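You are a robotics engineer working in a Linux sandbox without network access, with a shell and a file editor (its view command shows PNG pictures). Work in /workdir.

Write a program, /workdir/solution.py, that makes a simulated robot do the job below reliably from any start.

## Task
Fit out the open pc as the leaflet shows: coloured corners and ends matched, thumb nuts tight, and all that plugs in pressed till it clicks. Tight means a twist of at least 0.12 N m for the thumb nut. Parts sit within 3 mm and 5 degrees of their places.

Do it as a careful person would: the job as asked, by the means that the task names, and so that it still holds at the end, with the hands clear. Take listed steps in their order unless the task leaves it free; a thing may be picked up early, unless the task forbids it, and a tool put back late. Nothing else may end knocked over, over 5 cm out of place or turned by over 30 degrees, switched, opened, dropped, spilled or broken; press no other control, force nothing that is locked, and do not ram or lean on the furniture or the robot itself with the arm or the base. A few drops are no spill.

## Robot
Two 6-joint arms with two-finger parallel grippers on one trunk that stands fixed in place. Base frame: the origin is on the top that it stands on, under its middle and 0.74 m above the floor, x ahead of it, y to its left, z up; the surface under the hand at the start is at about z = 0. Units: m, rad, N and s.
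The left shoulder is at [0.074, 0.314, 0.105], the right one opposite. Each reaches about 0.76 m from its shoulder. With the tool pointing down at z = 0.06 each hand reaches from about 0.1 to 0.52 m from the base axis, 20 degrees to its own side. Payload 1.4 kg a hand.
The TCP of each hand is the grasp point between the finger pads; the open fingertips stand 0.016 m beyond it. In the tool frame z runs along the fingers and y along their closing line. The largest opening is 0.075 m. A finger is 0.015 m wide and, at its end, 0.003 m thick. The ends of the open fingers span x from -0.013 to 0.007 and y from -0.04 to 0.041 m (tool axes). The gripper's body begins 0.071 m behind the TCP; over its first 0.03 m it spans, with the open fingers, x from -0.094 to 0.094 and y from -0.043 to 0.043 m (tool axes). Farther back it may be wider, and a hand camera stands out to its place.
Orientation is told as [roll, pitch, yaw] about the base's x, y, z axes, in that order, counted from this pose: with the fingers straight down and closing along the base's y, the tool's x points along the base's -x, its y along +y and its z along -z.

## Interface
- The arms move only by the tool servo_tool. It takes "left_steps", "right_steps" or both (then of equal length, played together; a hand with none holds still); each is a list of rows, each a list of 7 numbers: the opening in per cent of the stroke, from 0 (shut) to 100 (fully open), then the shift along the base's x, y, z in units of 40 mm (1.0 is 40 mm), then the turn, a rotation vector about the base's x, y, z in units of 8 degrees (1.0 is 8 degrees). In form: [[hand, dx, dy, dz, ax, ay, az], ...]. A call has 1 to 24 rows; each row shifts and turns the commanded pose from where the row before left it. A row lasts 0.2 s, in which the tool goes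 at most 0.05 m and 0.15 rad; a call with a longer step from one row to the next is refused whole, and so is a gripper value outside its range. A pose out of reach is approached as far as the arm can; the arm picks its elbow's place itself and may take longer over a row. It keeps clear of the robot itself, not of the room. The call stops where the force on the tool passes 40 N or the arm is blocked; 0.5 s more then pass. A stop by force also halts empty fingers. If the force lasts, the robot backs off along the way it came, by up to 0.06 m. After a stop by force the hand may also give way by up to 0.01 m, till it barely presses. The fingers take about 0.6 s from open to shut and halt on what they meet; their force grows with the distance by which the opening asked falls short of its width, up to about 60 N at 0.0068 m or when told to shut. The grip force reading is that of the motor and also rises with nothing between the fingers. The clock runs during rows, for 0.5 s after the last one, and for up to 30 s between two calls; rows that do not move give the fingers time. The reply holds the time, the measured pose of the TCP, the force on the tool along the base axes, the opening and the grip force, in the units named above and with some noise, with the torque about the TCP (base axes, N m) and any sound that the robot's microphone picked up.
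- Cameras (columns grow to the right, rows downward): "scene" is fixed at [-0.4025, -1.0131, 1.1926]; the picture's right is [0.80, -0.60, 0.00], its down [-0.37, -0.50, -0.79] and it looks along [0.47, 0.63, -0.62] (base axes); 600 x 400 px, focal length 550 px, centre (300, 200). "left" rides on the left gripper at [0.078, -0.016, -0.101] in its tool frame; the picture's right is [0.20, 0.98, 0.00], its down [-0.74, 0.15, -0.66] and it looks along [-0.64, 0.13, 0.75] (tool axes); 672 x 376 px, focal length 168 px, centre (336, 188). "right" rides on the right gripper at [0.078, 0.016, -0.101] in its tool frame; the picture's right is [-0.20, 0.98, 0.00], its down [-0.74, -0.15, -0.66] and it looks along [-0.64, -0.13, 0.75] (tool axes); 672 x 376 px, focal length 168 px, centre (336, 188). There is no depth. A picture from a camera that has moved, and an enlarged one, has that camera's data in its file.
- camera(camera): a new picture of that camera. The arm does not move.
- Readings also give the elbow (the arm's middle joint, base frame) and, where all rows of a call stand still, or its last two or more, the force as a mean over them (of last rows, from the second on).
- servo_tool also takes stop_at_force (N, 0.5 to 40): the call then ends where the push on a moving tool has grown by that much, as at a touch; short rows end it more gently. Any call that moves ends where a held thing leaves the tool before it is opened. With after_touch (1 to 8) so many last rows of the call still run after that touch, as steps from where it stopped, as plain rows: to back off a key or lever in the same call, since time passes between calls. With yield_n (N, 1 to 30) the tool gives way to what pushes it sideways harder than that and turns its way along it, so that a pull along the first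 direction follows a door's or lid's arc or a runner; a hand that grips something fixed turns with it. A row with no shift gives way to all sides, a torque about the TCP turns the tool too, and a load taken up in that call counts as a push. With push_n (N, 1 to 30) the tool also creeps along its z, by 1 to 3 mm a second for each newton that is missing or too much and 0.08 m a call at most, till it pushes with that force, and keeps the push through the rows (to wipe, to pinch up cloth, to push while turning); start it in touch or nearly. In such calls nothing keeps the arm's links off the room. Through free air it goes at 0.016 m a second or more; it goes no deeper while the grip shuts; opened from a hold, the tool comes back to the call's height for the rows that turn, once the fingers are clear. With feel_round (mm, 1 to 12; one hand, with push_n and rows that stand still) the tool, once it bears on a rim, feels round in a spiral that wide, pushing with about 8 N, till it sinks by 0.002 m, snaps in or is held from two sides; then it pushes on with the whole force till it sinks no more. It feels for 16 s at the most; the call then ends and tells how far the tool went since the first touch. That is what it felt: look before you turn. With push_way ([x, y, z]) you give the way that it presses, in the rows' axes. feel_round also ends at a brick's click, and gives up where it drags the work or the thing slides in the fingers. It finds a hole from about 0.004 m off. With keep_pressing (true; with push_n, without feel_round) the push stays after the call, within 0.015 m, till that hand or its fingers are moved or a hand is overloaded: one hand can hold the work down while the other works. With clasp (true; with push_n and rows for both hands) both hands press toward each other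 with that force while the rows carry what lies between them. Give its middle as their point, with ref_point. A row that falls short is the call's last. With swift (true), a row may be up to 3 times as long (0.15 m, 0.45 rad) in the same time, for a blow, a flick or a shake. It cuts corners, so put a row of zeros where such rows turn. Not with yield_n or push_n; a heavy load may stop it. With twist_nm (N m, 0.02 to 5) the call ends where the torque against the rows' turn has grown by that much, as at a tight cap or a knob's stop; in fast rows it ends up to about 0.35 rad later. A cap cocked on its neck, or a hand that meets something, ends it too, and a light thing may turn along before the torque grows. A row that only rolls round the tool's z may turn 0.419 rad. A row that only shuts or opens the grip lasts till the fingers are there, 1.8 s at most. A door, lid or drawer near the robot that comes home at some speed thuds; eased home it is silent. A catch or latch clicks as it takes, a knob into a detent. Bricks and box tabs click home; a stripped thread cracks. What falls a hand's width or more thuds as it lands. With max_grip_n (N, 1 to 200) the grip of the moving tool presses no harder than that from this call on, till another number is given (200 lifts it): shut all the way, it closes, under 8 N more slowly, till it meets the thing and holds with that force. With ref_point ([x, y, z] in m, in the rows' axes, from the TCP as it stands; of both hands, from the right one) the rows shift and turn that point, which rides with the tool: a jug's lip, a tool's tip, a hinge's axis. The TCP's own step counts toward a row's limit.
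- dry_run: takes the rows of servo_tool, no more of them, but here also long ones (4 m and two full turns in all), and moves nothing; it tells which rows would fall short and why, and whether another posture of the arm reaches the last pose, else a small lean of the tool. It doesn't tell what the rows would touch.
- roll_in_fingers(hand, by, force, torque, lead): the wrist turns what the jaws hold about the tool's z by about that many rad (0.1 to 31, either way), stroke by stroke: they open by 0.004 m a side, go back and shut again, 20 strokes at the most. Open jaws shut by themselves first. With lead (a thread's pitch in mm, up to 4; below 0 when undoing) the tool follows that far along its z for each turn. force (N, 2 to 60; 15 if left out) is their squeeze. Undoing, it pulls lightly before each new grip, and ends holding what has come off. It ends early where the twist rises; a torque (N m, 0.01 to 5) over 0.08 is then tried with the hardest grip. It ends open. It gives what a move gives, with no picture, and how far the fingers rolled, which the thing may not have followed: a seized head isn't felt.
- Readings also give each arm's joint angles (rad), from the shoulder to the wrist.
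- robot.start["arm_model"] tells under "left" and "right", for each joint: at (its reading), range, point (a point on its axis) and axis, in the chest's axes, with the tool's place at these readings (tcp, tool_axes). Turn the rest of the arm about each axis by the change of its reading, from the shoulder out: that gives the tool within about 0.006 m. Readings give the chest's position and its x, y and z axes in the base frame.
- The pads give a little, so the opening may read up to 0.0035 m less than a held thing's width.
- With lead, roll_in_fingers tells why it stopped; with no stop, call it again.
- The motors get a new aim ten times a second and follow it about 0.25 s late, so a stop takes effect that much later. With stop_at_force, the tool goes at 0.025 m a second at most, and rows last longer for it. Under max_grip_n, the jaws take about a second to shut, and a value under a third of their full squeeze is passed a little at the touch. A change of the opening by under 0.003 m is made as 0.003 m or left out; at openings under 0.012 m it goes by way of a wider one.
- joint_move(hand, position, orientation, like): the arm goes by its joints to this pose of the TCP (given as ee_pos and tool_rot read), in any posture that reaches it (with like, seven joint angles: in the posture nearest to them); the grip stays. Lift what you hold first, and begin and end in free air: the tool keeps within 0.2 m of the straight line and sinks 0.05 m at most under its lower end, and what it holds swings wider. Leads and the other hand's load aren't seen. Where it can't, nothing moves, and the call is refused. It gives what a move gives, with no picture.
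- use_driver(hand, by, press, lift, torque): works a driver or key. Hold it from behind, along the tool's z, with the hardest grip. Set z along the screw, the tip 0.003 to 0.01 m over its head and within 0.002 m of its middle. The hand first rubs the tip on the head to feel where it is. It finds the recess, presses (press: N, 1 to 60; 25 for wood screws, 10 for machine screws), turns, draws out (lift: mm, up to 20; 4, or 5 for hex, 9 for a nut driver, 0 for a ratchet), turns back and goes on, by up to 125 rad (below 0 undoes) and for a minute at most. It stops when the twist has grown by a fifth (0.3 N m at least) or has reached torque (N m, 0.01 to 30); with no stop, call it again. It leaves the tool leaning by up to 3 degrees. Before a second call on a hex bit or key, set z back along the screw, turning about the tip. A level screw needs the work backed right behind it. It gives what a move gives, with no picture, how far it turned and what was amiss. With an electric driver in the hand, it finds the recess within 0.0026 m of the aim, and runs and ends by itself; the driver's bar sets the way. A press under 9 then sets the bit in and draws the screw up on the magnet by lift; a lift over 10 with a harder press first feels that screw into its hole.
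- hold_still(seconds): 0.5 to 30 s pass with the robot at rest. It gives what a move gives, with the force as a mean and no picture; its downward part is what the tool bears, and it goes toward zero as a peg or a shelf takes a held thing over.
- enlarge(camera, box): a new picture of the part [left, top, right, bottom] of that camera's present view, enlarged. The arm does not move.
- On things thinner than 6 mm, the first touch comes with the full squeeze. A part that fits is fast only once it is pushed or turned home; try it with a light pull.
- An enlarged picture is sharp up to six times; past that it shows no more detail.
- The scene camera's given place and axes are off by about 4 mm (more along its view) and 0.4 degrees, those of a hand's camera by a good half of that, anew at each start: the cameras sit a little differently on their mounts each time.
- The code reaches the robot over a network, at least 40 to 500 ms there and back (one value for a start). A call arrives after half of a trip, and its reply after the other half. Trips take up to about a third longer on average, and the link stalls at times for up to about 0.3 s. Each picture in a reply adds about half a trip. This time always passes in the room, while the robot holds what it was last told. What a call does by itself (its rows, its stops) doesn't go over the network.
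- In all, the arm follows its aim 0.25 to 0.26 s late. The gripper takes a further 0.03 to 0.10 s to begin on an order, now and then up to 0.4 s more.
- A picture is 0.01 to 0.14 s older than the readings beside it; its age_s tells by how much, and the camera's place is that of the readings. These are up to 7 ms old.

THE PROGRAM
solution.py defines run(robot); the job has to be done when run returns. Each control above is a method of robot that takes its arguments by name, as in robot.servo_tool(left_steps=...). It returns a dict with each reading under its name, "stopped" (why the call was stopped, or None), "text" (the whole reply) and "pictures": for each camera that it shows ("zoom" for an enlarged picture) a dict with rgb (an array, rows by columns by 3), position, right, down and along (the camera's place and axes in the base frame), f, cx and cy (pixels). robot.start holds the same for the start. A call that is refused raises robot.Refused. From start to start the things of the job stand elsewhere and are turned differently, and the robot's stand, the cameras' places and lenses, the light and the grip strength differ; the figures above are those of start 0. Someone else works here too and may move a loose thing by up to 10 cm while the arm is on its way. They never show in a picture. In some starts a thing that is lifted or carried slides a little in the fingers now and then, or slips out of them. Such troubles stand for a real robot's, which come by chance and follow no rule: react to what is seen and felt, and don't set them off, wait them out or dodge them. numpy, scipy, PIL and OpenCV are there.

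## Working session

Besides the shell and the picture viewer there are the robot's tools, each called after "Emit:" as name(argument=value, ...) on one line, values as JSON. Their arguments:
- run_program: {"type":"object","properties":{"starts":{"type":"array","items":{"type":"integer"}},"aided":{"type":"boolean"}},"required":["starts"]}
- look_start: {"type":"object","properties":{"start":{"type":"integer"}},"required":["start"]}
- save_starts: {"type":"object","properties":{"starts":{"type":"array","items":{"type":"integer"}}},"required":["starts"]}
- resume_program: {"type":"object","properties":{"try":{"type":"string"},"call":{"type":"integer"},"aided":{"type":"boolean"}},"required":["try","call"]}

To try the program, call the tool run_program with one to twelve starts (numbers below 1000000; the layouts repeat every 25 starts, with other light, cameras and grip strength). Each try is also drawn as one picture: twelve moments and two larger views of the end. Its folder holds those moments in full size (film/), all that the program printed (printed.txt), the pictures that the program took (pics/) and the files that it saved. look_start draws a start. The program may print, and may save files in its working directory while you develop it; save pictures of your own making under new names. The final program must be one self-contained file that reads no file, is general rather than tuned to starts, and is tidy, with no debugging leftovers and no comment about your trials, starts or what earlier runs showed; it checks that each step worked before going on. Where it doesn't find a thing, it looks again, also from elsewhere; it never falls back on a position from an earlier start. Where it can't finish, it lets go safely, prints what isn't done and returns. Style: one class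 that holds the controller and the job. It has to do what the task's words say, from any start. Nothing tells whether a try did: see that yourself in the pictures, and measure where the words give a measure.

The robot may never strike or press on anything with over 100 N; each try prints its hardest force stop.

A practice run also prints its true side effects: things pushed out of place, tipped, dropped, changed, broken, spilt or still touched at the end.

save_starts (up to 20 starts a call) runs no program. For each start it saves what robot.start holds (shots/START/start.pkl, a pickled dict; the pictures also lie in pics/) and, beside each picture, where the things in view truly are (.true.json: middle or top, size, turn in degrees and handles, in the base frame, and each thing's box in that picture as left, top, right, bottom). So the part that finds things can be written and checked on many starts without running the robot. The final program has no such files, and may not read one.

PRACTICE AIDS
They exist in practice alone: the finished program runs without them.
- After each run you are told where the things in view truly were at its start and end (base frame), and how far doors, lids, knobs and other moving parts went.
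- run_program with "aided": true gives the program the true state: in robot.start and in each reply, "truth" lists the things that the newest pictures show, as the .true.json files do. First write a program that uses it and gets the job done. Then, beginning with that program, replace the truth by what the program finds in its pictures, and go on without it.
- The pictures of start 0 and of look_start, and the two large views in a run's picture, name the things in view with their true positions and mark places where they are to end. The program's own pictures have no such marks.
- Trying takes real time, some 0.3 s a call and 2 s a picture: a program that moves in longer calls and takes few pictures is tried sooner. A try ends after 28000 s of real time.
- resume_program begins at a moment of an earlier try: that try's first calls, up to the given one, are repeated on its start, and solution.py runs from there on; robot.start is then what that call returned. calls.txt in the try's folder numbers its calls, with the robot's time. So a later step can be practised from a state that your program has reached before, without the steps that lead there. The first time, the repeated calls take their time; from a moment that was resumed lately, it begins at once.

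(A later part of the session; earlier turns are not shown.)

```bash
cd /workdir; cat src/d_vision.py src/d_vision2.py
```

```text
# ---------------------------------------------------------------- seeing shapes

def project(view, points):
    """Pixels (from the picture's corner) of points given in the camera's axes."""
    depth = np.maximum(points[..., 2:], 1e-3)
    return points[..., :2] / depth * view.f + view.centre


def rays(view, pixels):
    flat = (np.asarray(pixels, float) - view.centre) / view.f
    return np.concatenate([flat, np.ones(flat.shape[:-1] + (1,))], -1)


def sample(image, pixels):
    """The image's values at rows of pixels."""
    at = (pixels - 0.5).astype(np.float32)
    values = cv2.remap(image, at[..., 0], at[..., 1], cv2.INTER_LINEAR, borderMode=cv2.BORDER_REPLICATE)
    return values.astype(np.float32)


def tones(rgb, white):
    """Log brightness and log colour ratios, all zero for the table's own grey."""
    scaled = np.log(rgb / white.astype(np.float32) + 0.08) - np.float32(math.log(1.08))
    red, green, blue = scaled[..., 0], scaled[..., 1], scaled[..., 2]
    return np.stack([(red + green + blue) / 3, red - green, blue - green], -1)


def likeness(tone, paint):
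    """How well tones match a paint, from 0 to 1."""
    spec = PAINT_TABLE[paint]
    off = ((tone[..., 0] - spec[..., 0]) / spec[..., 3]) ** 2
    off += ((tone[..., 1] - spec[..., 1]) ** 2 + (tone[..., 2] - spec[..., 2]) ** 2) / spec[..., 4] ** 2
    return 1 / (1 + (off / 3) ** 2)


def cast(view, scene, pixels):
    """What the pixels see of a scene, a list of (shape, its pose in the camera's axes)."""
    direction = rays(view, pixels)
    count = len(direction)
    hit = Record(depth=np.full(count, np.inf), thing=np.full(count, -1), solid=np.full(count, -1),
                 paint=np.zeros(count, int), normal=np.zeros((count, 3)))
    for index, (shape, frame) in enumerate(scene):
        eye = inverse(frame)[:3, 3]
        local = direction @ frame[:3, :3]
        corners = apply(frame, shape.corners)
        flat = project(view, corners)
        low, high = flat.min(1), flat.max(1)
        inside = ((pixels[:, 0] >= low[:, :1]) & (pixels[:, 0] <= high[:, :1])
                  & (pixels[:, 1] >= low[:, 1:]) & (pixels[:, 1] <= high[:, 1:]))
        for k in np.nonzero(inside.any(1) & (corners[..., 2].max(1) > 0))[0]:
            chosen, solid = np.nonzero(inside[k])[0], shape.solids[k]
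            slope = local[chosen] @ solid.planes[:, :3].T
            slope[np.abs(slope) < 1e-12] = 1e-12
            reach = -(solid.planes[:, :3] @ eye + solid.planes[:, 3]) / slope
            entry = np.where(slope < 0, reach, -np.inf)
            near, far = entry.max(1), np.where(slope > 0, reach, np.inf).min(1)
            won = (near <= far) & (near > 0) & (near < hit.depth[chosen])
            chosen = chosen[won]
            hit.depth[chosen], hit.thing[chosen], hit.solid[chosen] = near[won], index, k
            hit.paint[chosen] = solid.paint
            hit.normal[chosen] = solid.planes[entry[won].argmax(1), :3] @ frame[:3, :3].T
    return hit


def outline(view, scene, most=500, spacing=7.0):
    """Points on the edges of the scene's first shape that show in the view, with the paints beside them."""
    shape, frame = scene[0]
    ends = apply(frame, shape.ends)
    normals = shape.normals @ frame[:3, :3].T
    facing = np.einsum("eij,ej->ei", normals, unit(ends.mean(1))) < 0
    smooth = np.einsum("ej,ej->e", normals[:, 0], normals[:, 1]) > 0.8
    wanted = np.where(smooth, facing[:, 0] != facing[:, 1], facing.any(1))
    index = np.nonzero(wanted & (ends[..., 2].max(1) > 0.02))[0]
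    flat = project(view, np.concatenate([ends[index, :, :2], np.maximum(ends[index, :, 2:], 0.02)], -1))
    counts = np.minimum(np.linalg.norm(flat[:, 1] - flat[:, 0], axis=1) / spacing, 400)
    counts = (counts + (index * 0.618) % 1).astype(int)
    edge = np.repeat(index, counts)
    part = (np.arange(len(edge)) - np.repeat(np.cumsum(counts) - counts, counts) + 0.5) / np.repeat(counts, counts)
    points = ends[edge, 0] + part[:, None] * (ends[edge, 1] - ends[edge, 0])
    pixels = project(view, points)
    keep = np.nonzero((points[:, 2] > 0.02) & (pixels > 5).all(1) & (pixels < view.size - 5).all(1))[0]
    keep = keep[::max(1, len(keep) // (3 * most))]
    edge, points, pixels = edge[keep], points[keep], pixels[keep]
    along = unit(project(view, points + 1e-4 * unit(ends[edge, 1] - ends[edge, 0])) - pixels)
    across = along[:, ::-1] * [1, -1]
    hit = cast(view, scene, np.concatenate([pixels + k * across for k in (-2.5, -0.3, 0.3, 2.5)]))
    depth, thing, solid, paint = (a.reshape(4, -1) for a in (hit.depth, hit.thing, hit.solid, hit.paint))
    normal = hit.normal.reshape(4, -1, 3)
    level = np.abs(depth[1:3] - points[:, 2]) < 1.5 * MM
    seen = ((thing[1:3] == 0) & (solid[1:3] == shape.owner[edge]) & level).any(0)
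    seen &= (depth[1:3] > points[:, 2] - 1.5 * MM).all(0)
    plain = (paint[0] == paint[1]) & (paint[2] == paint[3])
    crease = (normal[1] * normal[2]).sum(1) < 0.7
    keep = np.nonzero(seen & plain & ((paint[1] != paint[2]) | crease))[0]
    if len(keep) > most:
        keep = keep[np.linspace(0, len(keep) - 1, most).astype(int)]
    return Record(local=apply(inverse(frame), points[keep]), pixels=pixels[keep], across=across[keep],
                  along=along[keep], paints=paint[1:3, keep].T, edge=edge[keep])


def find_edges(view, marks, reach, most=4):
    """For each outline point the likeliest picture edges across it: their offsets and merits."""
    steps = np.arange(-reach - 4, reach + 5)
    line = marks.pixels[:, None] + steps[:, None] * marks.across[:, None]
    profile = sum(sample(view.rgb, line + k * marks.along[:, None]) for k in (-2.0, 0.0, 2.0)) / 3
    slope = np.linalg.norm(profile[:, 5:-3] - profile[:, 3:-5], axis=2)
    before = tones((profile[:, 1:-7] + profile[:, 2:-6]) / 2, view.white)
    after = tones((profile[:, 6:-2] + profile[:, 7:-1]) / 2, view.white)
    change = after - before
    contrast = np.minimum(np.linalg.norm(change, axis=2), 2.5 * slope / (profile[:, 4:-4].mean(2) + 12))
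    first, second = marks.paints[:, :1], marks.paints[:, 1:]
    merit = contrast ** 2 / (contrast ** 2 + 0.15 ** 2) * likeness(before, first) * likeness(after, second)
    expected = PAINT_TABLE[second, :3] - PAINT_TABLE[first, :3]
    expected[..., 0] *= np.abs(expected[..., 0]) > 0.7
    size = np.linalg.norm(expected, axis=2)
    agree = (change * expected).sum(2) / (size + 1e-6) / (np.linalg.norm(change, axis=2) + 1e-6)
    known = (first > 0) & (second > 0) & (size > 0.3)
    merit *= np.where(known, np.clip(0.25 + 1.5 * agree, 0.03, 1), 1)
    peak = np.zeros(slope.shape, bool)
    peak[:, 1:-1] = (slope[:, 1:-1] >= slope[:, :-2]) & (slope[:, 1:-1] > slope[:, 2:])
    merit *= peak & (line[:, 4:-4] > 2).all(2) & (line[:, 4:-4] < view.size - 2).all(2)
    best = np.clip(np.argsort(-merit, 1)[:, :most], 1, slope.shape[1] - 2)
    left, mid, right = (np.take_along_axis(slope, best + k, 1) for k in (-1, 0, 1))
    offset = best - reach + np.clip(0.5 * (left - right) / np.minimum(left - 2 * mid + right, -1e-6), -0.5, 0.5)
    return offset, np.take_along_axis(merit, best, 1)


def edge_motion(view, frame, marks):
    """Pixels that each outline point moves across its edge per step of the shape in its own axes."""
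    points = apply(frame, marks.local)
    depth = points[:, 2:]
    pull = np.c_[marks.across, -(marks.across * points[:, :2]).sum(1, keepdims=True) / depth] * view.f / depth
    pull = pull @ frame[:3, :3]
    return np.c_[np.cross(marks.local, pull), pull]


def fit(views, shape, guess, spread, others=(), rounds=3, most=400):
    """Lays a shape's edges on those of the views.

    guess is its pose and spread the covariance of a step from there; others are shapes with poses
    that may hide it or lie behind it. Gives the pose, what the views tell of it, and the share of
    its edges that were found."""
    prior = np.linalg.inv(spread)
    frame, unsure = guess, spread
    out = Record(pose=guess, information=np.zeros((6, 6)), found=0.0, count=0)
    for turn in range(rounds):
        rows, offsets, merits = [], [], []
        for view in views:
            to_camera = inverse(view.pose)
            scene = [(s, to_camera @ f) for s, f in [(shape, frame), *others]]
            marks = outline(view, scene, most)
            if len(marks.edge) < 6:
                continue
            motion = edge_motion(view, scene[0][1], marks)
            sway = np.sqrt(np.einsum("ni,ij,nj->n", motion, unsure, motion))
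            reach = int(np.clip(2.5 * np.percentile(sway, 80) + 3, 6, 70))
            offset, merit = find_edges(view, marks, reach, 6)
            rows.append(motion)
            offsets.append(offset)
            merits.append(merit)
        if not rows:
            return out
        motion, offset, merit = np.concatenate(rows), np.concatenate(offsets), np.concatenate(merits)
        step, information, found = settle(motion, offset, merit, prior, gap(guess, frame), unsure, turn == 0)
        frame = nudged(frame, step)
        out = Record(pose=frame, information=information, found=found, count=len(motion))
        if turn > 0 and np.abs(motion @ step).max() < 1.0:
            break
        moved = np.outer(step, step) * 0.1
        unsure = np.linalg.inv(prior + information / 25) + moved
    return out


def settle(motion, offset, merit, prior, drift, unsure, search):
    """The step that brings most outline points onto good edges, tried from several beginnings."""
    sway = math.sqrt(np.einsum("ni,ij,nj->", motion, unsure, motion) / len(motion))
    steps = np.zeros((1, 6))
    if search and sway > 1.5:
        root = np.linalg.cholesky(unsure)
        _, modes = np.linalg.eigh(root.T @ motion.T @ motion @ root)
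        grid = np.linspace(-2.6, 2.6, int(np.clip(2.2 * sway, 7, 27)) // 2 * 2 + 1)
        trial = np.array(list(itertools.product(grid, grid))) @ (root @ modes[:, -2:]).T
        some = slice(None, None, max(1, len(motion) // 150))
        miss = offset[some] - (trial @ motion[some].T)[..., None]
        score = (merit[some] / (1 + (miss / max(2.0, 0.25 * sway)) ** 2)).max(2).mean(1)
        score = score.reshape(len(grid), -1).astype(np.float32)
        tops = np.nonzero((score >= cv2.dilate(score, np.ones((3, 3)))).ravel())[0]
        steps = np.r_[steps, trial[tops[np.argsort(-score.ravel()[tops])[:4]]]]
    share = min(1.0, 40 / len(motion))
    width = max(0.4 * sway, 2.0)
    for _ in range(16):
        miss = offset - (steps @ motion.T)[..., None]
        pull = merit * np.exp(-0.5 * (miss / width) ** 2)
        total = pull.sum(2) + 0.12
        weight = pull.sum(2) / total * share / width ** 2
        target = (pull * miss).sum(2) / total * share / width ** 2
        information = (motion.T * weight[:, None]) @ motion
        slope = target @ motion - (steps + drift) @ prior
        steps = steps + np.linalg.solve(information + prior, slope[..., None])[..., 0]
        width = max(0.75 * width, 1.0)
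    miss = offset - (steps @ motion.T)[..., None]
    found = (merit * np.exp(-0.5 * (miss / 1.5) ** 2)).max(2).mean(1)
    best = np.argmax(found - 0.004 * np.einsum("si,ij,sj->s", steps + drift, prior, steps + drift))
    return steps[best], information[best], float(found[best])



def root(information, floor):
    """Weights for a step, from what is known of it and the least doubt that remains."""
    return np.linalg.cholesky(np.linalg.inv(np.linalg.inv(information + np.eye(6)) + floor)).T


def on_level(view, pixels, height):
    """Where the rays of these pixels reach this height."""
    direction = rays(view, pixels) @ view.pose[:3, :3].T
    return view.pose[:3, 3] + direction * (height - view.pose[2, 3]) / np.minimum(direction[:, 2:], -1e-3)


def shown(view, points):
    """The share of these points that lie in the view."""
    pixels = project(view, apply(inverse(view.pose), points))
    return ((pixels > 0) & (pixels < view.size)).all(-1).mean(-1)


def table_colour(views):
    """The colour in which a camera shows the grey table, from the pixels that look at its near part."""
    colours = []
    for view in views:
        ends = on_level(view, pixel_grid(view.size, 6).reshape(-1, 2), 0)
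        colours.append(view.rgb[3::6, 3::6].reshape(-1, 3)[(np.abs(ends[:, :2] - [0.24, 0]) < [0.22, 0.6]).all(1)])
    colours = np.concatenate(colours).astype(np.float32)
    white = np.full(3, 140.0)
    for brightness, colour in ((0.8, 0.25), (0.6, 0.15), (0.5, 0.08), (0.4, 0.05)):
        tone = tones(colours, white)
        white = np.median(colours[(np.abs(tone[:, 0]) < brightness) & (length(tone[:, 1:]) < colour)], 0)
    return white


# ---------------------------------------------------------------- finding shapes

PROBES = 40
SEARCH_ORDER = ["red", "blue", "green", "metal", "slate", "black", "yellow"]
DIRECTIONS = np.array([(math.sqrt(1 - z * z) * math.cos(2.4 * k), math.sqrt(1 - z * z) * math.sin(2.4 * k), z)
                       for k, z in enumerate(np.linspace(-0.99, 0.99, 80))])


def pixel_grid(size, step):
    return np.stack(np.meshgrid(*[np.arange(step / 2, n, step) for n in size]), -1)


def template(shape, direction):
    """What a shape shows from one side: points on its faces, just outside it, and on and along its edges."""
    if direction not in shape.templates:
        extent = length(shape.high - shape.low)
        distance = max(0.3, 1.5 * extent)
        camera = pose(axes_from(-DIRECTIONS[direction], [1, 2, 3]), shape.middle + distance * DIRECTIONS[direction])
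        view = Record(f=260 * distance / extent, centre=np.full(2, 150.0), size=np.full(2, 300))
        scene = [(shape, inverse(camera))]
        pixels = pixel_grid(view.size, 5).reshape(-1, 2)
        hit = cast(view, scene, pixels)
        painted = np.nonzero(hit.paint)[0]
        painted = painted[np.argsort(hit.paint[painted], kind="stable")]
        weights = np.cumsum(np.bincount(hit.paint)[hit.paint[painted]] ** -0.55)
        faces = painted[np.searchsorted(weights, (np.arange(PROBES) + 0.5) / PROBES * weights[-1])]
        marks = outline(view, scene, 400, 3.0)
        pick = lambda among: among[np.linspace(0, len(among) - 1, PROBES).astype(int)]
        beyond = cast(view, scene, np.concatenate([marks.pixels + k * marks.across for k in (-3, 3)])).thing < 0
        rim = pick(np.nonzero(beyond)[0])
        rim, outward = rim % len(marks.edge), np.where(rim < len(marks.edge), -1, 1)[:, None]
        edges = np.r_[rim[::2], pick(np.arange(len(marks.edge)))[::2]]
        along = unit(np.diff(shape.ends[marks.edge[edges]], axis=1)[:, 0])
        shape.templates[direction] = (
            np.r_[apply(camera, rays(view, pixels[faces]) * hit.depth[faces, None]),
                  marks.local[rim] + (3 * MM + 0.02 * extent) * outward * marks.across[rim] @ camera[:3, :2].T,
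                  marks.local[edges], marks.local[edges] + MM * along].astype(np.float32),
            np.r_[hit.paint[faces], marks.paints[rim].max(1)])
    return shape.templates[direction]


def sketch(view, step=2):
    """A coarse version of a view: its tones, the run of its edges, and the depth of what is known in it."""
    tone = tones(cv2.GaussianBlur(view.rgb, (0, 0), 0.4 * step).astype(np.float32), view.white)
    dx, dy = (cv2.Sobel(tone, -1, *order, scale=step / 16) for order in ((1, 0), (0, 1)))
    xx, yy, xy = (dx * dx).sum(2), (dy * dy).sum(2), (dx * dy).sum(2)
    field = np.dstack([yy - xx, -2 * xy, xx + yy]) / (xx + yy + 0.04 ** 2)[..., None]
    size = view.size // step
    tone, field = (cv2.resize(image, tuple(size), interpolation=cv2.INTER_AREA) for image in (tone, field))
    spread = cv2.GaussianBlur(field, (0, 0), 1.6)
    layers = np.dstack([tone, spread[..., :2] / (spread[..., 2:] + 0.12), np.full(size[::-1], 9, np.float32)])
    plain = (likeness(tone, PAINT_NAMES.index("table")) > 0.5) & (field[..., 2] < 0.25)
    return Record(pose=view.pose, f=view.f / step, centre=view.centre / step, size=size, plain=plain,
                  layers=layers.astype(np.float16))


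def cover(view, scene):
    """Enters known things into a sketch's depth."""
    pixels = pixel_grid(view.size, 2)
    hit = cast(view, [(shape, inverse(view.pose) @ frame) for shape, frame in scene], pixels.reshape(-1, 2))
    depth = np.minimum(hit.depth, 9).reshape(pixels.shape[:2]).astype(np.float32)
    depth = cv2.resize(depth, tuple(view.size), interpolation=cv2.INTER_NEAREST)
    view.layers[..., 5] = np.minimum(view.layers[..., 5], depth)


def read_layers(view, local):
    """A sketch's layers behind points in the camera's axes, their pixels, and whether they show."""
    pixels = local[..., :2] / np.maximum(local[..., 2:], np.float32(1e-3)) * np.float32(view.f) + np.float32(view.centre)
    column, row = (np.clip(pixels[..., k], 0, view.size[k] - 1).astype(np.int32) for k in (0, 1))
    values = view.layers.reshape(-1, 6).take(row * view.size[0] + column, 0).astype(np.float32)
    inside = (np.abs(pixels[..., 0] - column) < 1) & (np.abs(pixels[..., 1] - row) < 1)
    return values, pixels, inside & (local[..., 2] < values[..., 5] + 0.008) & (local[..., 2] > 0.02)


def resemblance(views, shape, frames, most=4):
    """How well the shape at each of these poses matches the best placed sketches, from 0 to 1."""
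    middles = apply(frames, shape.middle)
    corners = apply(frames, shape.middle + 0.3 * (shape.high - shape.low) * [[1, 1, 1], [1, -1, 1], [-1, 1, 1], [-1, -1, 1]])
    worth = np.zeros((len(views), len(frames)))
    for k, view in enumerate(views):
        local = apply(inverse(view.pose), corners)
        steep = unit(view.pose[:3, 3] - middles)[:, Z]
        worth[k] = read_layers(view, local)[2].mean(1) * np.minimum(view.f / np.abs(local[:, 0, Z]) / 600, 1) * (0.4 + steep)
    worth *= worth >= np.sort(worth, 0)[-min(most, len(views))]
    total, weight = np.zeros(len(frames)), np.full(len(frames), 0.15)
    for view, own in zip(views, worth):
        chosen = np.nonzero(own > 0.1)[0]
        if len(chosen) == 0:
            continue
        seen = (inverse(view.pose) @ frames[chosen]).astype(np.float32)
        sides, index = np.unique(((inverse(seen)[:, :3, 3] - shape.middle) @ DIRECTIONS.T).argmax(1), return_inverse=True)
        points, paints = (np.array(column)[index] for column in zip(*[template(shape, side) for side in sides]))
        values, pixels, shows = read_layers(view, apply(seen, points))
        face, rim, edge, ahead = (slice(k * PROBES, (k + 1) * PROBES) for k in range(4))
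        like = likeness(values[:, :2 * PROBES], paints)
        dx, dy = np.moveaxis(pixels[:, ahead] - pixels[:, edge], -1, 0)
        run = (values[:, edge, 3] * (dx * dx - dy * dy) + values[:, edge, 4] * 2 * dx * dy) / (dx * dx + dy * dy + 1e-9)
        spill = like[:, rim] * (1 - likeness(np.zeros(3), paints[:, rim]))
        colour, spill, run = ((value * shows[:, part]).sum(1) / (shows[:, part].sum(1) + 2)
                              for value, part in ((like[:, face], face), (spill, rim), (run, edge)))
        share = own[chosen] * shows.mean(1)
        total[chosen] += share * colour ** 1.5 * (1 - 0.7 * spill) * (0.2 + np.maximum(run, -0.1))
        weight[chosen] += share
    return total / weight


def hints(views, paint, allowed, random, count):
    """Rays through pixels of this paint that nothing known explains and that end at allowed places."""
    eyes, ways = [], []
    for view in views:
        rows, columns = np.nonzero(~view.plain & (view.layers[..., 5] > 1))
        like = likeness(view.layers[rows, columns].astype(np.float32), paint) > 0.6
        rows, columns = rows[like], columns[like]
        pixels = np.c_[columns, rows][random.permutation(len(rows))[:3000]] + 0.5
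        pixels = pixels[allowed(on_level(view, pixels, 0.02))]
        ways.append(rays(view, pixels) @ view.pose[:3, :3].T)
        eyes.append(np.tile(view.pose[:3, 3], (len(pixels), 1)))
    eyes, ways = np.concatenate(eyes), np.concatenate(ways)
    chosen = random.integers(len(eyes), size=count) if len(eyes) else []
    return eyes[chosen], ways[chosen]


def thin_out(frames, scores, shape, count, apart):
    """Indices of the best poses, no two of which put the shape in nearly the same place."""
    left, kept = np.argsort(-scores)[:1500], []
    ends = apply(frames, [shape.low, shape.high])
    while len(left) and len(kept) < count:
        kept.append(left[0])
        left = left[length(ends[left] - ends[left[0]]).max(1) > apart]
    return kept


def search(views, kind, allowed, random, tries=6000):
    """Poses at which the sketches may show this kind of thing, with their scores, the best first."""
    shape, frames = kind.shape, []
    for paint in kind.marks:
        eyes, ways = hints(views, PAINT_NAMES.index(paint), allowed, random, tries // len(kind.marks))
        own = skin([s for s in shape.solids if PAINT_NAMES[s.paint] == paint], 4 * MM)
        turn = spin(Z, random.uniform(-math.pi, math.pi, len(eyes))) @ random.choice(kind.rests, len(eyes))
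        turn = exp_rot(random.normal(size=(len(eyes), 3)) * kind.leans * 0.12) @ turn if len(eyes) else turn
        floor = (shape.bulk[0].points @ turn[:, Z].T).min(0) - random.choice(kind.heights, len(eyes)) * MM
        marks = np.einsum("nij,nj->ni", turn, random.choice(own, len(eyes)))
        ends = eyes + ways * ((marks[:, Z] - floor - eyes[:, Z]) / np.minimum(ways[:, Z], -1e-3))[:, None]
        frames.append(pose(turn, ends - marks))
    frames = np.concatenate(frames)
    frames = frames[allowed(apply(frames, shape.middle))]
    if len(frames) == 0:
        return frames, np.zeros(0)
    scores = resemblance(views, shape, frames, 3)
    size = length(shape.high - shape.low)
    for keep, brood, sway in ((150, 8, 1), (80, 12, 0.8), (50, 16, 0.6), (30, 20, 0.45), (20, 24, 0.3), (16, 24, 0.2)):
        best = thin_out(frames, scores, shape, keep, 0.008 + 0.2 * size * sway)
        parents = np.repeat(frames[best], brood, 0)
        steps = random.normal(size=(len(parents), 6)) * sway * (random.random((len(parents), 6)) < 0.6)
        turn = exp_rot(steps[:, :3] * [0.15 * kind.leans, 0.15 * kind.leans, 0.2]) @ parents[:, :3, :3]
        middles = apply(parents, shape.middle) + steps[:, 3:] * (0.003 + 0.04 * size) * [1, 1, 0.5]
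        young = pose(turn, middles - turn @ shape.middle)
        young[:, Z, 3] -= apply(young, shape.bulk[0].points)[..., Z].min(1) - np.clip(
            apply(young, shape.bulk[0].points)[..., Z].min(1), -2 * MM, (max(kind.heights) + 2) * MM)
        frames = np.r_[frames[best], young[allowed(middles)]]
        scores = resemblance(views, shape, frames)
    best = thin_out(frames, scores, shape, 30, 0.008)
    return frames[best], scores[best]


def about(frame, spread):
    """The covariance of a step in a frame's own axes, from that of a step of its parent."""
    back = frame[:3, :3].T
    carry = np.block([[back, np.zeros((3, 3))], [-back @ np.cross(np.eye(3), frame[:3, 3]), back]])
    return carry @ spread @ carry.T


def resting(frame, point, degrees, millimetres):
    """The covariance of a step in a frame's own axes, from spreads in the room's axes at a point of it."""
    return about(pose(frame[:3, :3], -frame[:3, :3] @ point), doubt(degrees, millimetres))


def turned(frame, point, angle):
    """The frame turned about the upright line through one of its points."""
    pivot = pose(position=apply(frame, point))
    return pivot @ pose(spin(Z, angle)) @ inverse(pivot) @ frame


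def mistakable(kind, frame):
    """The poses for which this one is easily taken: the same thing turned round."""
    marked = np.concatenate([s.points for s in kind.shape.solids if PAINT_NAMES[s.paint] == kind.marks[0]])
    pivots = [kind.shape.middle] + [(marked.min(0) + marked.max(0)) / 2] * int(kind.shape.high[X] > 0.06)
    return [turned(frame, pivot, k * math.pi / 2) for pivot in pivots for k in kind.doubles]


def weigh(views, kind, guess, others, millimetres=4):
    """Fits a thing to each of the views that show it best; gives the mean pose and how well it fits."""
    shape = kind.shape
    middle = apply(guess, shape.middle)
    points = apply(guess, shape.skin[::len(shape.skin) // 24 + 1])
    worth = [read_layers(view.sketch, apply(inverse(view.pose), points))[2].mean() ** 2
             * min(1.5, view.f / length(middle - view.pose[:3, 3]) / 1000) for view in views]
    lean = 4 if kind.leans else 0.7
    spread = resting(guess, shape.middle, [lean, lean, 4], [millimetres, millimetres, 2.5])
    floor = resting(guess, shape.middle, 0.5, 2.0 if len(views) > 1 else 0.05)
    total, pull, found, weight = np.linalg.inv(spread) / 9, np.zeros(6), 0, 0.2
    for k in np.argsort(worth)[::-1][:3]:
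        if worth[k] > 0.15:
            result = fit([views[k]], shape, guess, spread, views[k].own + others, 3, 200)
            weights = root(result.information, floor)
            information = weights.T @ weights * result.found
            total, pull = total + information, pull + information @ gap(guess, result.pose)
            found, weight = found + worth[k] * result.found, weight + worth[k]
    frame = nudged(guess, np.linalg.solve(total, pull))
    return Record(pose=frame, found=found / weight, look=resemblance([v.sketch for v in views], shape, frame[None])[0])


def overlap(shape, frame, scene):
    """The share of a shape that lies well inside the things of a scene."""
    points = apply(frame, shape.middle + 0.6 * (shape.skin - shape.middle))
    inside = [room_beside(other.solids, apply(inverse(place), points)) < -MM for other, place in scene
              if length(apply(place, other.middle) - apply(frame, shape.middle)) < 0.25]
    return np.any(inside, 0).mean() if inside else 0.0


def detect(views, kind, allowed, scene, random):
    """The likeliest thing of this kind that the views show and that is not in the scene yet, or None."""
    merit = lambda seen: seen.found * math.sqrt(max(seen.look, 0)) * (overlap(kind.shape, seen.pose, scene) < 0.3)
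    sightings = []
    for _ in range(2):
        tried = np.array([apply(seen.pose, kind.shape.middle) for seen in sightings[:1]] + [9 * UP])
        frames, scores = search([view.sketch for view in views], kind,
                                lambda p: allowed(p) & (length(p[:, None] - tried).min(1) > 0.07 * len(sightings[:1])), random)
        sightings += [weigh(views, kind, frame, scene) for frame in frames[:5]]
        sightings.sort(key=merit, reverse=True)
        if not sightings or merit(sightings[0]) > 0.33:
            break
    if sightings:
        sightings += [weigh(views, kind, frame, scene) for frame in mistakable(kind, sightings[0].pose)]
        best = max(sightings, key=merit)
        best.merit = merit(best)
        return best if best.merit > 0.08 else None


def clutter(views, places):
    """How high things stand at these places that are neither the bare table nor known."""
    heights, standing = np.zeros(len(places)), np.arange(len(places))
    masks = [(cv2.erode(np.uint8(view.layers[..., 5] > 1), np.ones((5, 5))) > 0,
              cv2.erode(np.uint8(view.plain), np.ones((2, 2))) == 0) for view in views]
    for height in (0.005, 0.025, 0.045, 0.065, 0.085):
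        seen, taken = np.zeros((2, len(standing)))
        for view, (unknown, marked) in zip(views, masks):
            local = apply(inverse(view.pose), places[standing] + height * UP)
            _, pixels, shows = read_layers(view, local)
            column, row = np.clip(pixels, 0, view.size - 1).astype(int).T
            weight = shows * unknown[row, column] * np.minimum(1, 0.3 / np.maximum(local[:, Z], 0.01)) ** 2
            seen, taken = seen + weight, taken + weight * marked[row, column]
        standing = standing[taken > 0.8 * seen + 0.2]
        heights[standing] = height + 0.01
    return heights


def home_in(view, shape, guess, spread, others, random, enough=0.45):
    """Fits a shape to one view; where its edges are not found at once, searches as far as spread allows."""
    best = fit([view], shape, guess, spread, others, 5)
    if best.found < enough:
        coarse = sketch(view, 4)
        cover(coarse, others)
        scale = np.linalg.cholesky(spread).T
        steps = random.normal(size=(1500, 6)) * 1.2
        for keep, sway in ((60, 0.45), (40, 0.3), (20, 0.2), (10, 0.12), (3, 0)):
            frames = nudged(guess, steps @ scale)
            scores = resemblance([coarse], shape, frames) * np.exp(-0.008 * (steps ** 2).sum(1))
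            kept = thin_out(frames, scores, shape, keep, 0.03 * length(shape.high - shape.low))
            steps = np.r_[steps[kept], np.repeat(steps[kept], 14, 0) + random.normal(size=(14 * len(kept), 6)) * sway]
        best = max([best] + [fit([view], shape, frame, spread / 9, others, 5) for frame in frames[kept]],
                   key=lambda result: result.found)
    return best
```

```bash
cd /workdir; cat src/e_arm.py src/f_map.py src/g_robot.py
```

```text
# ---------------------------------------------------------------- the arms

JOINT_LOW = np.array([-2.583, -1.536, 0.45, -1.536, 0.3, -2.059])
JOINT_HIGH = np.array([3.019, 2.059, 3.054, 1.536, 2.84, 2.059])
FRICTION = np.array([4, 9, 9, 6, 5, 7]) * 1e-3    # how far each joint trails its command
PLAY = np.array([2, 0.4, 0.2, 0.2, 0.4, 0.3]) * 1e-3    # how far each link trails its motor
SAG = np.array([0, 0, 0, 0.054, 0.054, 0.054])    # rad for each m of lever of the gripper's weight
UPPER_ARM, FOREARM, WRIST = 0.264, (0.245, 0.0, 0.06), 0.074
TCP_FROM_WRIST = np.array([0.044, 0.0, 0.1662])
STROKE = 0.075


def shoulder(side):
    return np.array([0.06, 0.3 * side, 0.105])


def chain(side, joints):
    """The tool's pose at these joint angles, with a point on each joint's axis and that axis."""
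    q = np.moveaxis(joints, -1, 0)
    turn = spin(Z, -side * q[0])
    points = [shoulder(side) + 0 * turn[..., X], shoulder(side) + 0.02 * turn[..., X]]
    axes = [-side * turn[..., Z]] + [turn[..., Y]] * 3
    for angle, link in ((q[1], (0, 0, UPPER_ARM)), (q[2] - math.pi / 2, FOREARM),
                        (q[3] - math.pi / 2, (0, 0, -WRIST))):
        turn = turn @ spin(Y, angle)
        points.append(points[-1] + turn @ link)
    axes.append(side * turn[..., X])
    turn = turn @ spin(X, side * (q[4] - math.pi / 2)) @ spin(Z, side * q[5])
    axes.append(side * turn[..., Z])
    turn = turn @ DOWNWARD
    return Record(tool=pose(turn, points[-1] + turn @ TCP_FROM_WRIST),
                  points=np.stack(points + points[-1:], -2), axes=np.stack(axes, -2))


def unchain(side, tool):
    """The joint angles that give the tool this pose; beyond their limits where it is out of reach."""
    wrist = tool[..., :3, 3] - tool[..., :3, :3] @ TCP_FROM_WRIST - shoulder(side)
    heading = np.arctan2(wrist[..., Y], wrist[..., X])
    turn = spin(Z, -heading) @ tool[..., :3, :3] @ DOWNWARD
    pitch = np.arctan2(turn[..., 0, 2], turn[..., 2, 2])
    lean = -np.arcsin(np.clip(turn[..., 1, 2], -1, 1))
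    roll = np.arctan2(turn[..., 1, 0], turn[..., 1, 1])
    out = length(wrist[..., :2]) - 0.02 + WRIST * np.sin(pitch)
    up = wrist[..., Z] + WRIST * np.cos(pitch)
    lower = length(FOREARM)
    cosine = (out ** 2 + up ** 2 - UPPER_ARM ** 2 - lower ** 2) / (2 * UPPER_ARM * lower)
    bend = np.arccos(np.clip(cosine, -1, 1))
    second = np.arctan2(out, up) - np.arctan2(lower * np.sin(bend), UPPER_ARM + lower * np.cos(bend))
    third = bend + math.atan2(FOREARM[Z], FOREARM[X])
    return np.stack([-side * heading, second, third, pitch + math.pi - second - third,
                     math.pi / 2 + side * lean, side * roll], -1)


def sag(side, joints):
    links = chain(side, joints)
    lever = apply(links.tool, [-0.035, 0, -0.11])[..., None, :] - links.points
    return SAG * (links.axes * np.cross(lever, -UP)).sum(-1)


def leeway(joints):
    """How far the joints are from their nearest limit."""
    return np.minimum(joints - JOINT_LOW, JOINT_HIGH - joints).min(-1)


def read_pose(reply, hand):
    rotation = Rotation.from_euler("xyz", reply[hand + "_tool_rot"]).as_matrix() @ DOWNWARD
    return pose(rotation, reply[hand + "_ee_pos"])


def read_joints(reply, hand, side):
    """The joint angles, with the last digits that the tool's place adds to them."""
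    joints = np.delete(reply[hand + "_joint angles"], 2)
    links = chain(side, joints)
    levers = np.cross(links.axes, links.tool[:3, 3] - links.points)
    miss = reply[hand + "_ee_pos"] - links.tool[:3, 3]
    return joints + levers @ np.linalg.solve(levers.T @ levers + 0.01 * np.eye(3), miss)


def camera_pose(picture):
    return pose(axes_from(picture["along"], picture["down"]), picture["position"])


def finger_solids(side, opening):
    """A finger in the tool's axes, from sections of z, far edge, inner face and outer face."""
    sections = [(16, -5.7, 0, 2.4), (-14, -31.8, 0.9, 8.5), (-50, -63.7, 3.2, 23.7), (-62, -94, 3.5, 27),
                (-71, -94, 3.5, 27)]
    rings = [[(x, side * (opening / MM / 2 + y), z) for x in (6.3, far) for y in faces]
             for z, far, *faces in sections]
    return [hull("finger", a + b) for a, b in zip(rings, rings[1:])]


@functools.lru_cache(64)
def fingers_shape(opening):
    return body(finger_solids(1, opening)[:2] + finger_solids(-1, opening)[:2])


def palm_solids(side):
    """The gripper's body, its motor, and the camera on its stalk."""
    y = -18 * side
    stalk = [(x, v + dv, z + dz) for x, v, z in ((-20, 0, -130), (80, y, -116)) for dv, dz in 7 * np.array(SIGNS)]
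    return (box("finger", (-94, 7), (-43, 43), (-101, -71)) + rod("finger", -44, 0, [(-200, 32), (-101, 32)], 8)
            + box("finger", (-92, -60), (-20, 20), (-125, -101)) + [hull("finger", stalk)]
            + box("finger", (72, 110), span(y, 17), (-132, -94)))


@functools.lru_cache(64)
def hand_solids(side, opening):
    return finger_solids(1, opening) + finger_solids(-1, opening) + palm_solids(side)


@functools.lru_cache(8)
def hand_shape(side, opening):
    return body(hand_solids(side, opening))


@functools.lru_cache(2)
def hand_skin(side):
    """Points on the shut hand, how they move as it opens, and how much room each needs around it."""
    groups = [(skin(finger_solids(way, 0)[part], spacing), way, room) for way in (1, -1)
              for part, spacing, room in ((slice(0, 1), 4 * MM, 0), (slice(1, 2), 9 * MM, 2 * MM),
                                          (slice(2, 4), 16 * MM, 5 * MM))]
    groups.append((skin(palm_solids(side), 20 * MM), 0, 8 * MM))
    return Record(points=np.concatenate([g[0] for g in groups]),
                  opens=np.concatenate([np.tile([0, g[1] / 2, 0], (len(g[0]), 1)) for g in groups]),
                  room=np.concatenate([np.full(len(g[0]), g[2]) for g in groups]))


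@functools.lru_cache(1)
def fixtures_shape():
    """What belongs to the robot and stands on the table: the arms' feet and the camera mast."""
    solids = rod("any", 0, 0, [(0, 50), (75, 50)]) + box("any", (-200, 15), (-25, 25), (0, 600))
    for y in (-300, 300):
        solids += rod("any", 60, y, [(0, 45), (145, 45)]) + box("any", (22, 98), span(y, 102), (0, 6))
    return body(solids)


@functools.lru_cache(4)
def bone_shape(extent):
    return body(rod("any", 0, 0, [(-20, 38), (extent / MM + 20, 38)], 6))


def arm_scene(links):
    """The arm's links as shapes with poses."""
    return [(bone_shape(round(length(end - start), 3)), pose(axes_from(end - start, [1, 2, 3]), start))
            for start, end in zip(links.points[1:4], links.points[2:5])]

# ---------------------------------------------------------------- room to move

CELL = 2 * MM
MAP_LOW = np.array([-0.2, -0.9])
MAP_SIZE = np.array([510, 950])
GROWTH = np.array([0, 1, 2, 3, 5, 7, 10, 14, 20, 28])
ASIDE = np.r_[0, GROWTH[1:] + GROWTH[:-1]].astype(np.float32) * np.float32(CELL / 2)


def relief(scene, ground):
    """The heights over the table of the ground and the scene, widened by each number of cells in GROWTH."""
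    top = np.zeros(MAP_SIZE, np.int16)
    solids = [apply(frame, solid.points) for shape, frame in scene for solid in shape.solids]
    for points in sorted(solids, key=lambda p: p[:, Z].max()):
        cells = np.int32(((points[:, :2] - MAP_LOW) / CELL - 0.5) * 16)[:, ::-1]
        cv2.fillConvexPoly(top, cv2.convexHull(cells.copy()), int(points[:, Z].max() * 1e4), shift=4)
    levels = [np.maximum(top, np.int16(ground * 1e4))]
    for step in np.diff(GROWTH):
        levels.append(cv2.dilate(levels[-1], cv2.getStructuringElement(cv2.MORPH_ELLIPSE, (2 * step + 1,) * 2)))
    return np.stack(levels, -1)


def room_over(levels, points, steep=1.0):
    """How far points are from the relief, with heights counted steep times; below 0 inside it."""
    cells = np.clip(((points[..., :2] - MAP_LOW) / CELL).astype(int), 0, MAP_SIZE - 1)
    above = points[..., 2:].astype(np.float32) - levels[cells[..., 0], cells[..., 1]] * np.float32(1e-4)
    rise = np.maximum(above, 0) * np.float32(steep)[..., None]
    return np.where(above[..., 0] < 0, above[..., 0], np.sqrt((rise * rise + ASIDE * ASIDE).min(-1)))


def room_beside(solids, points):
    """How far points are from the nearest of these solids, at least."""
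    planes = np.concatenate([s.planes for s in solids]).astype(np.float32)
    starts = np.cumsum([0] + [len(s.planes) for s in solids[:-1]])
    heights = planes[:, :3] @ points.reshape(-1, 3).T.astype(np.float32) + planes[:, 3:]
    return np.min([block.max(0) for block in np.split(heights, starts[1:])], 0).reshape(points.shape[:-1])


def room_along(start, end, points):
    """How far points are from the line between start and end."""
    way = end - start
    share = np.clip(((points - start) * way).sum(-1) / (way * way).sum(-1), 0, 1)
    return length(points - start - share[..., None] * way)

# ---------------------------------------------------------------- the job

class Trouble(Exception):
    """A step did not go as planned."""


class Assembler:
    """Drives both arms, keeps track of the things on the table and fits the parts into the PC."""

    def __init__(self, robot):
        self.robot = robot
        self.random = np.random.default_rng(0)
        self.arms = [Record(name=name, side=side, offsets=np.zeros(6), play=np.zeros(6), load=None, opening=STROKE,
                            joints=unchain(side, read_pose(robot.start, name)), white=None)
                     for name, side in (("left", 1), ("right", -1))]
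        self.note(robot.start)
        for arm in self.arms:
            arm.aim = read_pose(robot.start, arm.name)
            whole = robot.start["pictures"][arm.name]
            arm.given_mount = arm.mount = inverse(arm.aim) @ camera_pose(whole)
            arm.lens = Record(f=whole["f"], centre=np.array([whole["cx"], whole["cy"]]),
                              size=np.array(whole["rgb"].shape[1::-1]))
        self.stand = np.eye(4)
        self.pc = Record(shape=pc_shape(), pose=None)
        self.kinds = part_kinds()
        self.things = []
        self.fixtures = relief([(fixtures_shape(), np.eye(4))], np.zeros(MAP_SIZE))[..., 0] * np.float32(1e-4)
        self.ground = self.fixtures
        self.levels = None

    # ------------------------------------------------------------ where the arms are

    def note(self, reply):
        """Takes in the readings of a reply."""
        for arm in self.arms:
            joints = read_joints(reply, arm.name, arm.side)
            arm.play = np.clip(arm.play - (joints - arm.joints), -PLAY, PLAY)
            arm.joints = joints
            arm.width = reply[arm.name + "_gripper_width"]
            arm.force = np.array(reply[arm.name + "_wrist_force"])
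            arm.torque = np.array(reply[arm.name + "_ft_torque"])
        return reply

    def other(self, arm):
        return self.arms[arm is self.arms[0]]

    def links(self, arm, joints):
        """Where the arm truly is at these readings."""
        joints = joints + arm.offsets
        links = chain(arm.side, joints + sag(arm.side, joints))
        return Record(tool=self.stand @ links.tool, points=apply(self.stand, links.points))

    def tool(self, arm):
        return self.links(arm, arm.joints + arm.play).tool

    def solve(self, arm, tool):
        """The readings at which the tool truly has this pose."""
        joints = unchain(arm.side, inverse(self.stand) @ tool)
        return joints - sag(arm.side, joints) - arm.offsets

    def reach(self, arm, joints):
        return np.minimum(leeway(joints), leeway(joints + arm.offsets))

    def scene(self, without=()):
        """The shapes and poses of all that is known to rest on the table or in the PC."""
        held = [arm.load.part for arm in self.arms if arm.load]
        return [(thing.shape, thing.pose) for thing in [self.pc] + self.things
                if thing.pose is not None and not any(thing is t for t in [*without, *held])]

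    def chart(self, *without):
        self.levels = relief(self.scene(without), self.ground)

    def room(self, arm, joints, opening, load=None, company=True):
        """The least distance of the arm and its load from all else, at each row of joints."""
        links = self.links(arm, joints)
        hand = hand_skin(arm.side)
        points = apply(links.tool, hand.points + hand.opens * opening)
        room = (room_over(self.levels, points, np.where(hand.room > 0, 1, 2.5)) - hand.room).min(-1)
        _, upper, elbow, pitch, wrist, _ = np.moveaxis(links.points[..., None, :], -3, 0)
        limbs = np.concatenate([elbow + k * (pitch - elbow) for k in np.linspace(0, 1, 6)] + [wrist], -2)
        room = np.minimum(room, room_over(self.levels, limbs).min(-1) - 0.04)
        rough = points[..., hand.room > 3 * MM, :]
        if load:
            carried = apply(links.tool @ load.pose, load.part.shape.skin)
            room = np.minimum(room, room_over(self.levels, carried).min(-1))
            rough = np.concatenate([rough, carried], -2)
        room = np.minimum(room, room_along(upper, elbow, rough).min(-1) - 0.04)
        if company:
            room = np.minimum(room, self.room_from(self.other(arm), np.concatenate([points, rough], -2), limbs))
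        return room

    def room_from(self, arm, points, limbs):
        """The least distance of each row of points, and of limbs around them, from this arm."""
        links = self.links(arm, arm.joints)
        joints = np.r_[links.points[1:5], [apply(links.tool, [-0.044, 0, -0.1])]]
        bones = list(zip(joints, joints[1:]))
        room = np.min([room_along(a, b, limbs).min(-1) - 0.09 for a, b in bones]
                      + [room_along(a, b, points[..., ::5, :]).min(-1) - 0.055 for a, b in bones[:3]], 0)
        near = length(points[:, 0] - links.tool[:3, 3]) < 0.35
        if near.any():
            local = apply(inverse(links.tool), points[near])
            beside = room_beside(hand_solids(arm.side, round(arm.width, 3)), local)
            if arm.load:
                beside = np.minimum(beside, room_beside(arm.load.part.shape.bulk, apply(inverse(arm.load.pose), local)))
            room[near] = np.minimum(room[near], beside.min(-1))
        return room

    # ------------------------------------------------------------ moving

    def send(self, arm, aims, rest=0, **options):
        """Commands these read poses, a row each; gives the reply of the last call."""
        aims = np.concatenate([[arm.aim], aims, np.repeat([aims[-1] if len(aims) else arm.aim], rest, 0)])
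        turns = log_rot(aims[1:, :3, :3] @ np.swapaxes(aims[:-1, :3, :3], 1, 2)) / (8 * DEG)
        shifts = np.diff(aims[:, :3, 3], axis=0) / 0.04
        rows = np.c_[np.full(len(turns), arm.opening / STROKE * 100), shifts, turns]
        for first in range(0, len(rows), 24):
            batch = aims[first:first + 25]
            reply = self.note(self.robot.servo_tool(**{arm.name + "_steps": rows[first:first + 24].tolist()}, **options))
            reply["short"] = any("out of reach" in key for key in reply)
            arm.aim = batch[-1]
            if reply["stopped"] or reply["short"]:
                arm.aim = chain(arm.side, arm.joints).tool
                break
        return reply

    def glide(self, arm, waypoints, pace=1.0, rest=0, **options):
        """Moves through these joint angles, easing in and out."""
        corners = np.r_[[unchain(arm.side, arm.aim)], waypoints]
        dense = np.concatenate([np.linspace(a, b, 20, endpoint=False) for a, b in zip(corners, corners[1:])]
                               + [corners[-1:]])
        tools = chain(arm.side, dense).tool
        steps = gap(tools[:-1], tools[1:])
        effort = np.r_[0, np.cumsum(np.maximum(length(steps[:, :3]) / 0.135, length(steps[:, 3:]) / 0.045) + 1e-9)]
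        count = max(1, math.ceil(effort[-1] / pace + min(1.5, effort[-1])))
        speeds = np.minimum(1, np.minimum(np.arange(count) + 0.8, count - np.arange(count) - 0.3) / 2)
        speeds = np.minimum(speeds * effort[-1] / speeds.sum(), 1)
        marks = np.cumsum(speeds)
        if marks[-1] < effort[-1] - 1e-6:
            marks = np.linspace(0, effort[-1], count + 1)[1:]
        joints = np.stack([np.interp(marks, effort, column) for column in dense.T], -1)
        reply = self.send(arm, chain(arm.side, joints).tool, rest, **options)
        if reply["short"] or (reply["stopped"] and not options):
            raise Trouble(f"the {arm.name} arm was held up: {reply['stopped'] or 'out of reach'}")
        return reply

    def anchor(self, arm):
        """Sets the command to where the hand is, in free air, so that it is known from here on."""
        here = chain(arm.side, arm.joints).tool
        angles = Rotation.from_matrix(here[:3, :3] @ DOWNWARD).as_euler("xyz")
        try:
            self.note(self.robot.joint_move(hand=arm.name, position=here[:3, 3].tolist(), orientation=angles.tolist(),
                                            like=np.insert(arm.joints, 2, 0).tolist()))
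            arm.aim = here
        except self.robot.Refused:
            pass

    def route(self, arm, goal):
        """Waypoints from here to these joint angles that keep the arm clear, or None."""
        start, opening = arm.joints, max(arm.opening, arm.width) if not arm.load else arm.width
        ends = self.room(arm, np.array([start, goal]), opening, arm.load)
        tips = chain(arm.side, np.array([start, goal])).tool[:, :3, 3]

        def clear(a, b):
            joints = np.linspace(a, b, int(np.abs((b - a) * [2, 2, 2, 1.5, 1, 0.6]).max() / 0.07) + 3)
            away = length(chain(arm.side, joints).tool[:, None, :3, 3] - tips)
            needed = np.minimum(0.022, (ends - 2 * MM + 0.2 * away).min(1))
            return self.reach(arm, b) > min(0.01, self.reach(arm, goal) - 1e-3) and (
                self.room(arm, joints, opening, arm.load) >= needed).all()

        if clear(start, goal):
            return [goal]
        lifts = [np.array([0, -up, back, -0.3 * back, 0, 0]) for up, back in ((0.15, 0), (0.3, 0.15), (0.45, 0.4))]
        lifts += [self.random.normal([0, -0.3, 0.1, -0.2, 0, 0], [0.15, 0.2, 0.3, 0.2, 0.2, 0.1]) for _ in range(14)]
        leaving, arriving = [start], [goal]
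        for lift in lifts:
            if clear(start, start + lift):
                leaving.append(start + lift)
                for via in arriving:
                    if clear(start + lift, via):
                        return [start + lift, via, goal]
            if self.reach(arm, goal + lift) > 0.01 and clear(goal + lift, goal):
                arriving.append(goal + lift)
                for via in leaving:
                    if clear(via, goal + lift):
                        return [via, goal + lift, goal]
        return None

    def travel(self, arm, goal, rest=0):
        waypoints = self.route(arm, goal)
        if waypoints is None:
            raise Trouble(f"no clear way for the {arm.name} arm")
        self.glide(arm, waypoints, rest=rest)

    def posture(self, arm, heading, radius, height, tilt):
        """Joint angles with the hand at this radius and heading (outward is positive) from its shoulder."""
        turn = spin(Z, arm.side * heading)
        place = shoulder(arm.side) * [1, 1, 0] + turn @ [radius, 0, height]
        return unchain(arm.side, pose(turn @ spin(Y, -tilt) @ DOWNWARD, place))

    def park(self, arm):
        goal = self.posture(arm, 0.7, 0.18, 0.24, 0.45)
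        if np.abs(goal - arm.joints).max() > 0.1:
            self.travel(arm, goal)

    def grip(self, arm, opening, **options):
        arm.opening = float(np.clip(opening, 0, STROKE))
        return self.send(arm, np.zeros((0, 4, 4)), 1, **options)

    # ------------------------------------------------------------ looking

    def picture(self, arm, middle, zoom):
        """An enlarged picture from this hand, around a pixel of its whole view."""
        size = arm.lens.size
        half = size / 2 / np.clip(zoom, 1.01, 6)
        middle = np.clip(middle, half + 0.01, size - half - 0.01)
        shot = self.robot.enlarge(camera=arm.name, box=[*(middle - half), *(middle + half)])["pictures"]["zoom"]
        joints = unchain(arm.side, camera_pose(shot) @ inverse(arm.given_mount)) + arm.play
        tool = self.links(arm, joints).tool
        return Record(arm=arm, joints=joints, tool=tool, pose=tool @ arm.mount, own=self.robot_scene(arm, tool),
                      rgb=cv2.GaussianBlur(np.asarray(shot["rgb"], np.uint8), (0, 0), 0.7), white=arm.white,
                      f=shot["f"], centre=np.array([shot["cx"], shot["cy"]]), size=size)

    def robot_scene(self, arm, tool):
        """What a hand's camera may see of the robot: its own fingers and upper arm, and the other arm."""
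        other = self.other(arm)
        theirs = self.links(other, other.joints + other.play)
        return ([(fingers_shape(round(arm.width, 4)), tool), (hand_shape(other.side, round(other.width, 4)), theirs.tool)]
                + arm_scene(self.links(arm, arm.joints))[:1] + arm_scene(theirs))

    def look_at(self, arm, points, spare=0.0):
        """A picture from this hand that holds these points, with some m to spare around them."""
        lens = arm.lens
        local = apply(inverse(self.tool(arm) @ arm.mount), points)
        pixels = np.clip(project(lens, local), 0, lens.size)
        extent = np.ptp(pixels, axis=0) + 2 * spare * lens.f / np.median(local[:, Z])
        return self.picture(arm, (pixels.min(0) + pixels.max(0)) / 2, (lens.size / np.maximum(extent, 1)).min())

    def viewpoints(self, arm, targets, distances):
        """Joint angles, spread at random, from which the hand's camera sees a target past its fingers."""
        count = len(targets)
        draw = lambda low, high: self.random.uniform(low, high, count)
        heading, rise = draw(-math.pi, math.pi), np.arcsin(draw(0.35, 1))
        ray = -np.stack([np.cos(rise) * np.cos(heading), np.cos(rise) * np.sin(heading), np.sin(rise)], -1)
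        in_camera = axes_from([0, -0.55, 1], [0, 1, 0])
        turn = axes_from(ray, self.random.normal(size=(count, 3))) @ in_camera.T
        joints = self.solve(arm, pose(turn, targets - ray * draw(*distances)[:, None]) @ inverse(arm.mount))
        return joints[(self.reach(arm, joints) > 0.08) & (np.abs(joints[:, 4] - math.pi / 2) < 0.8)]
```

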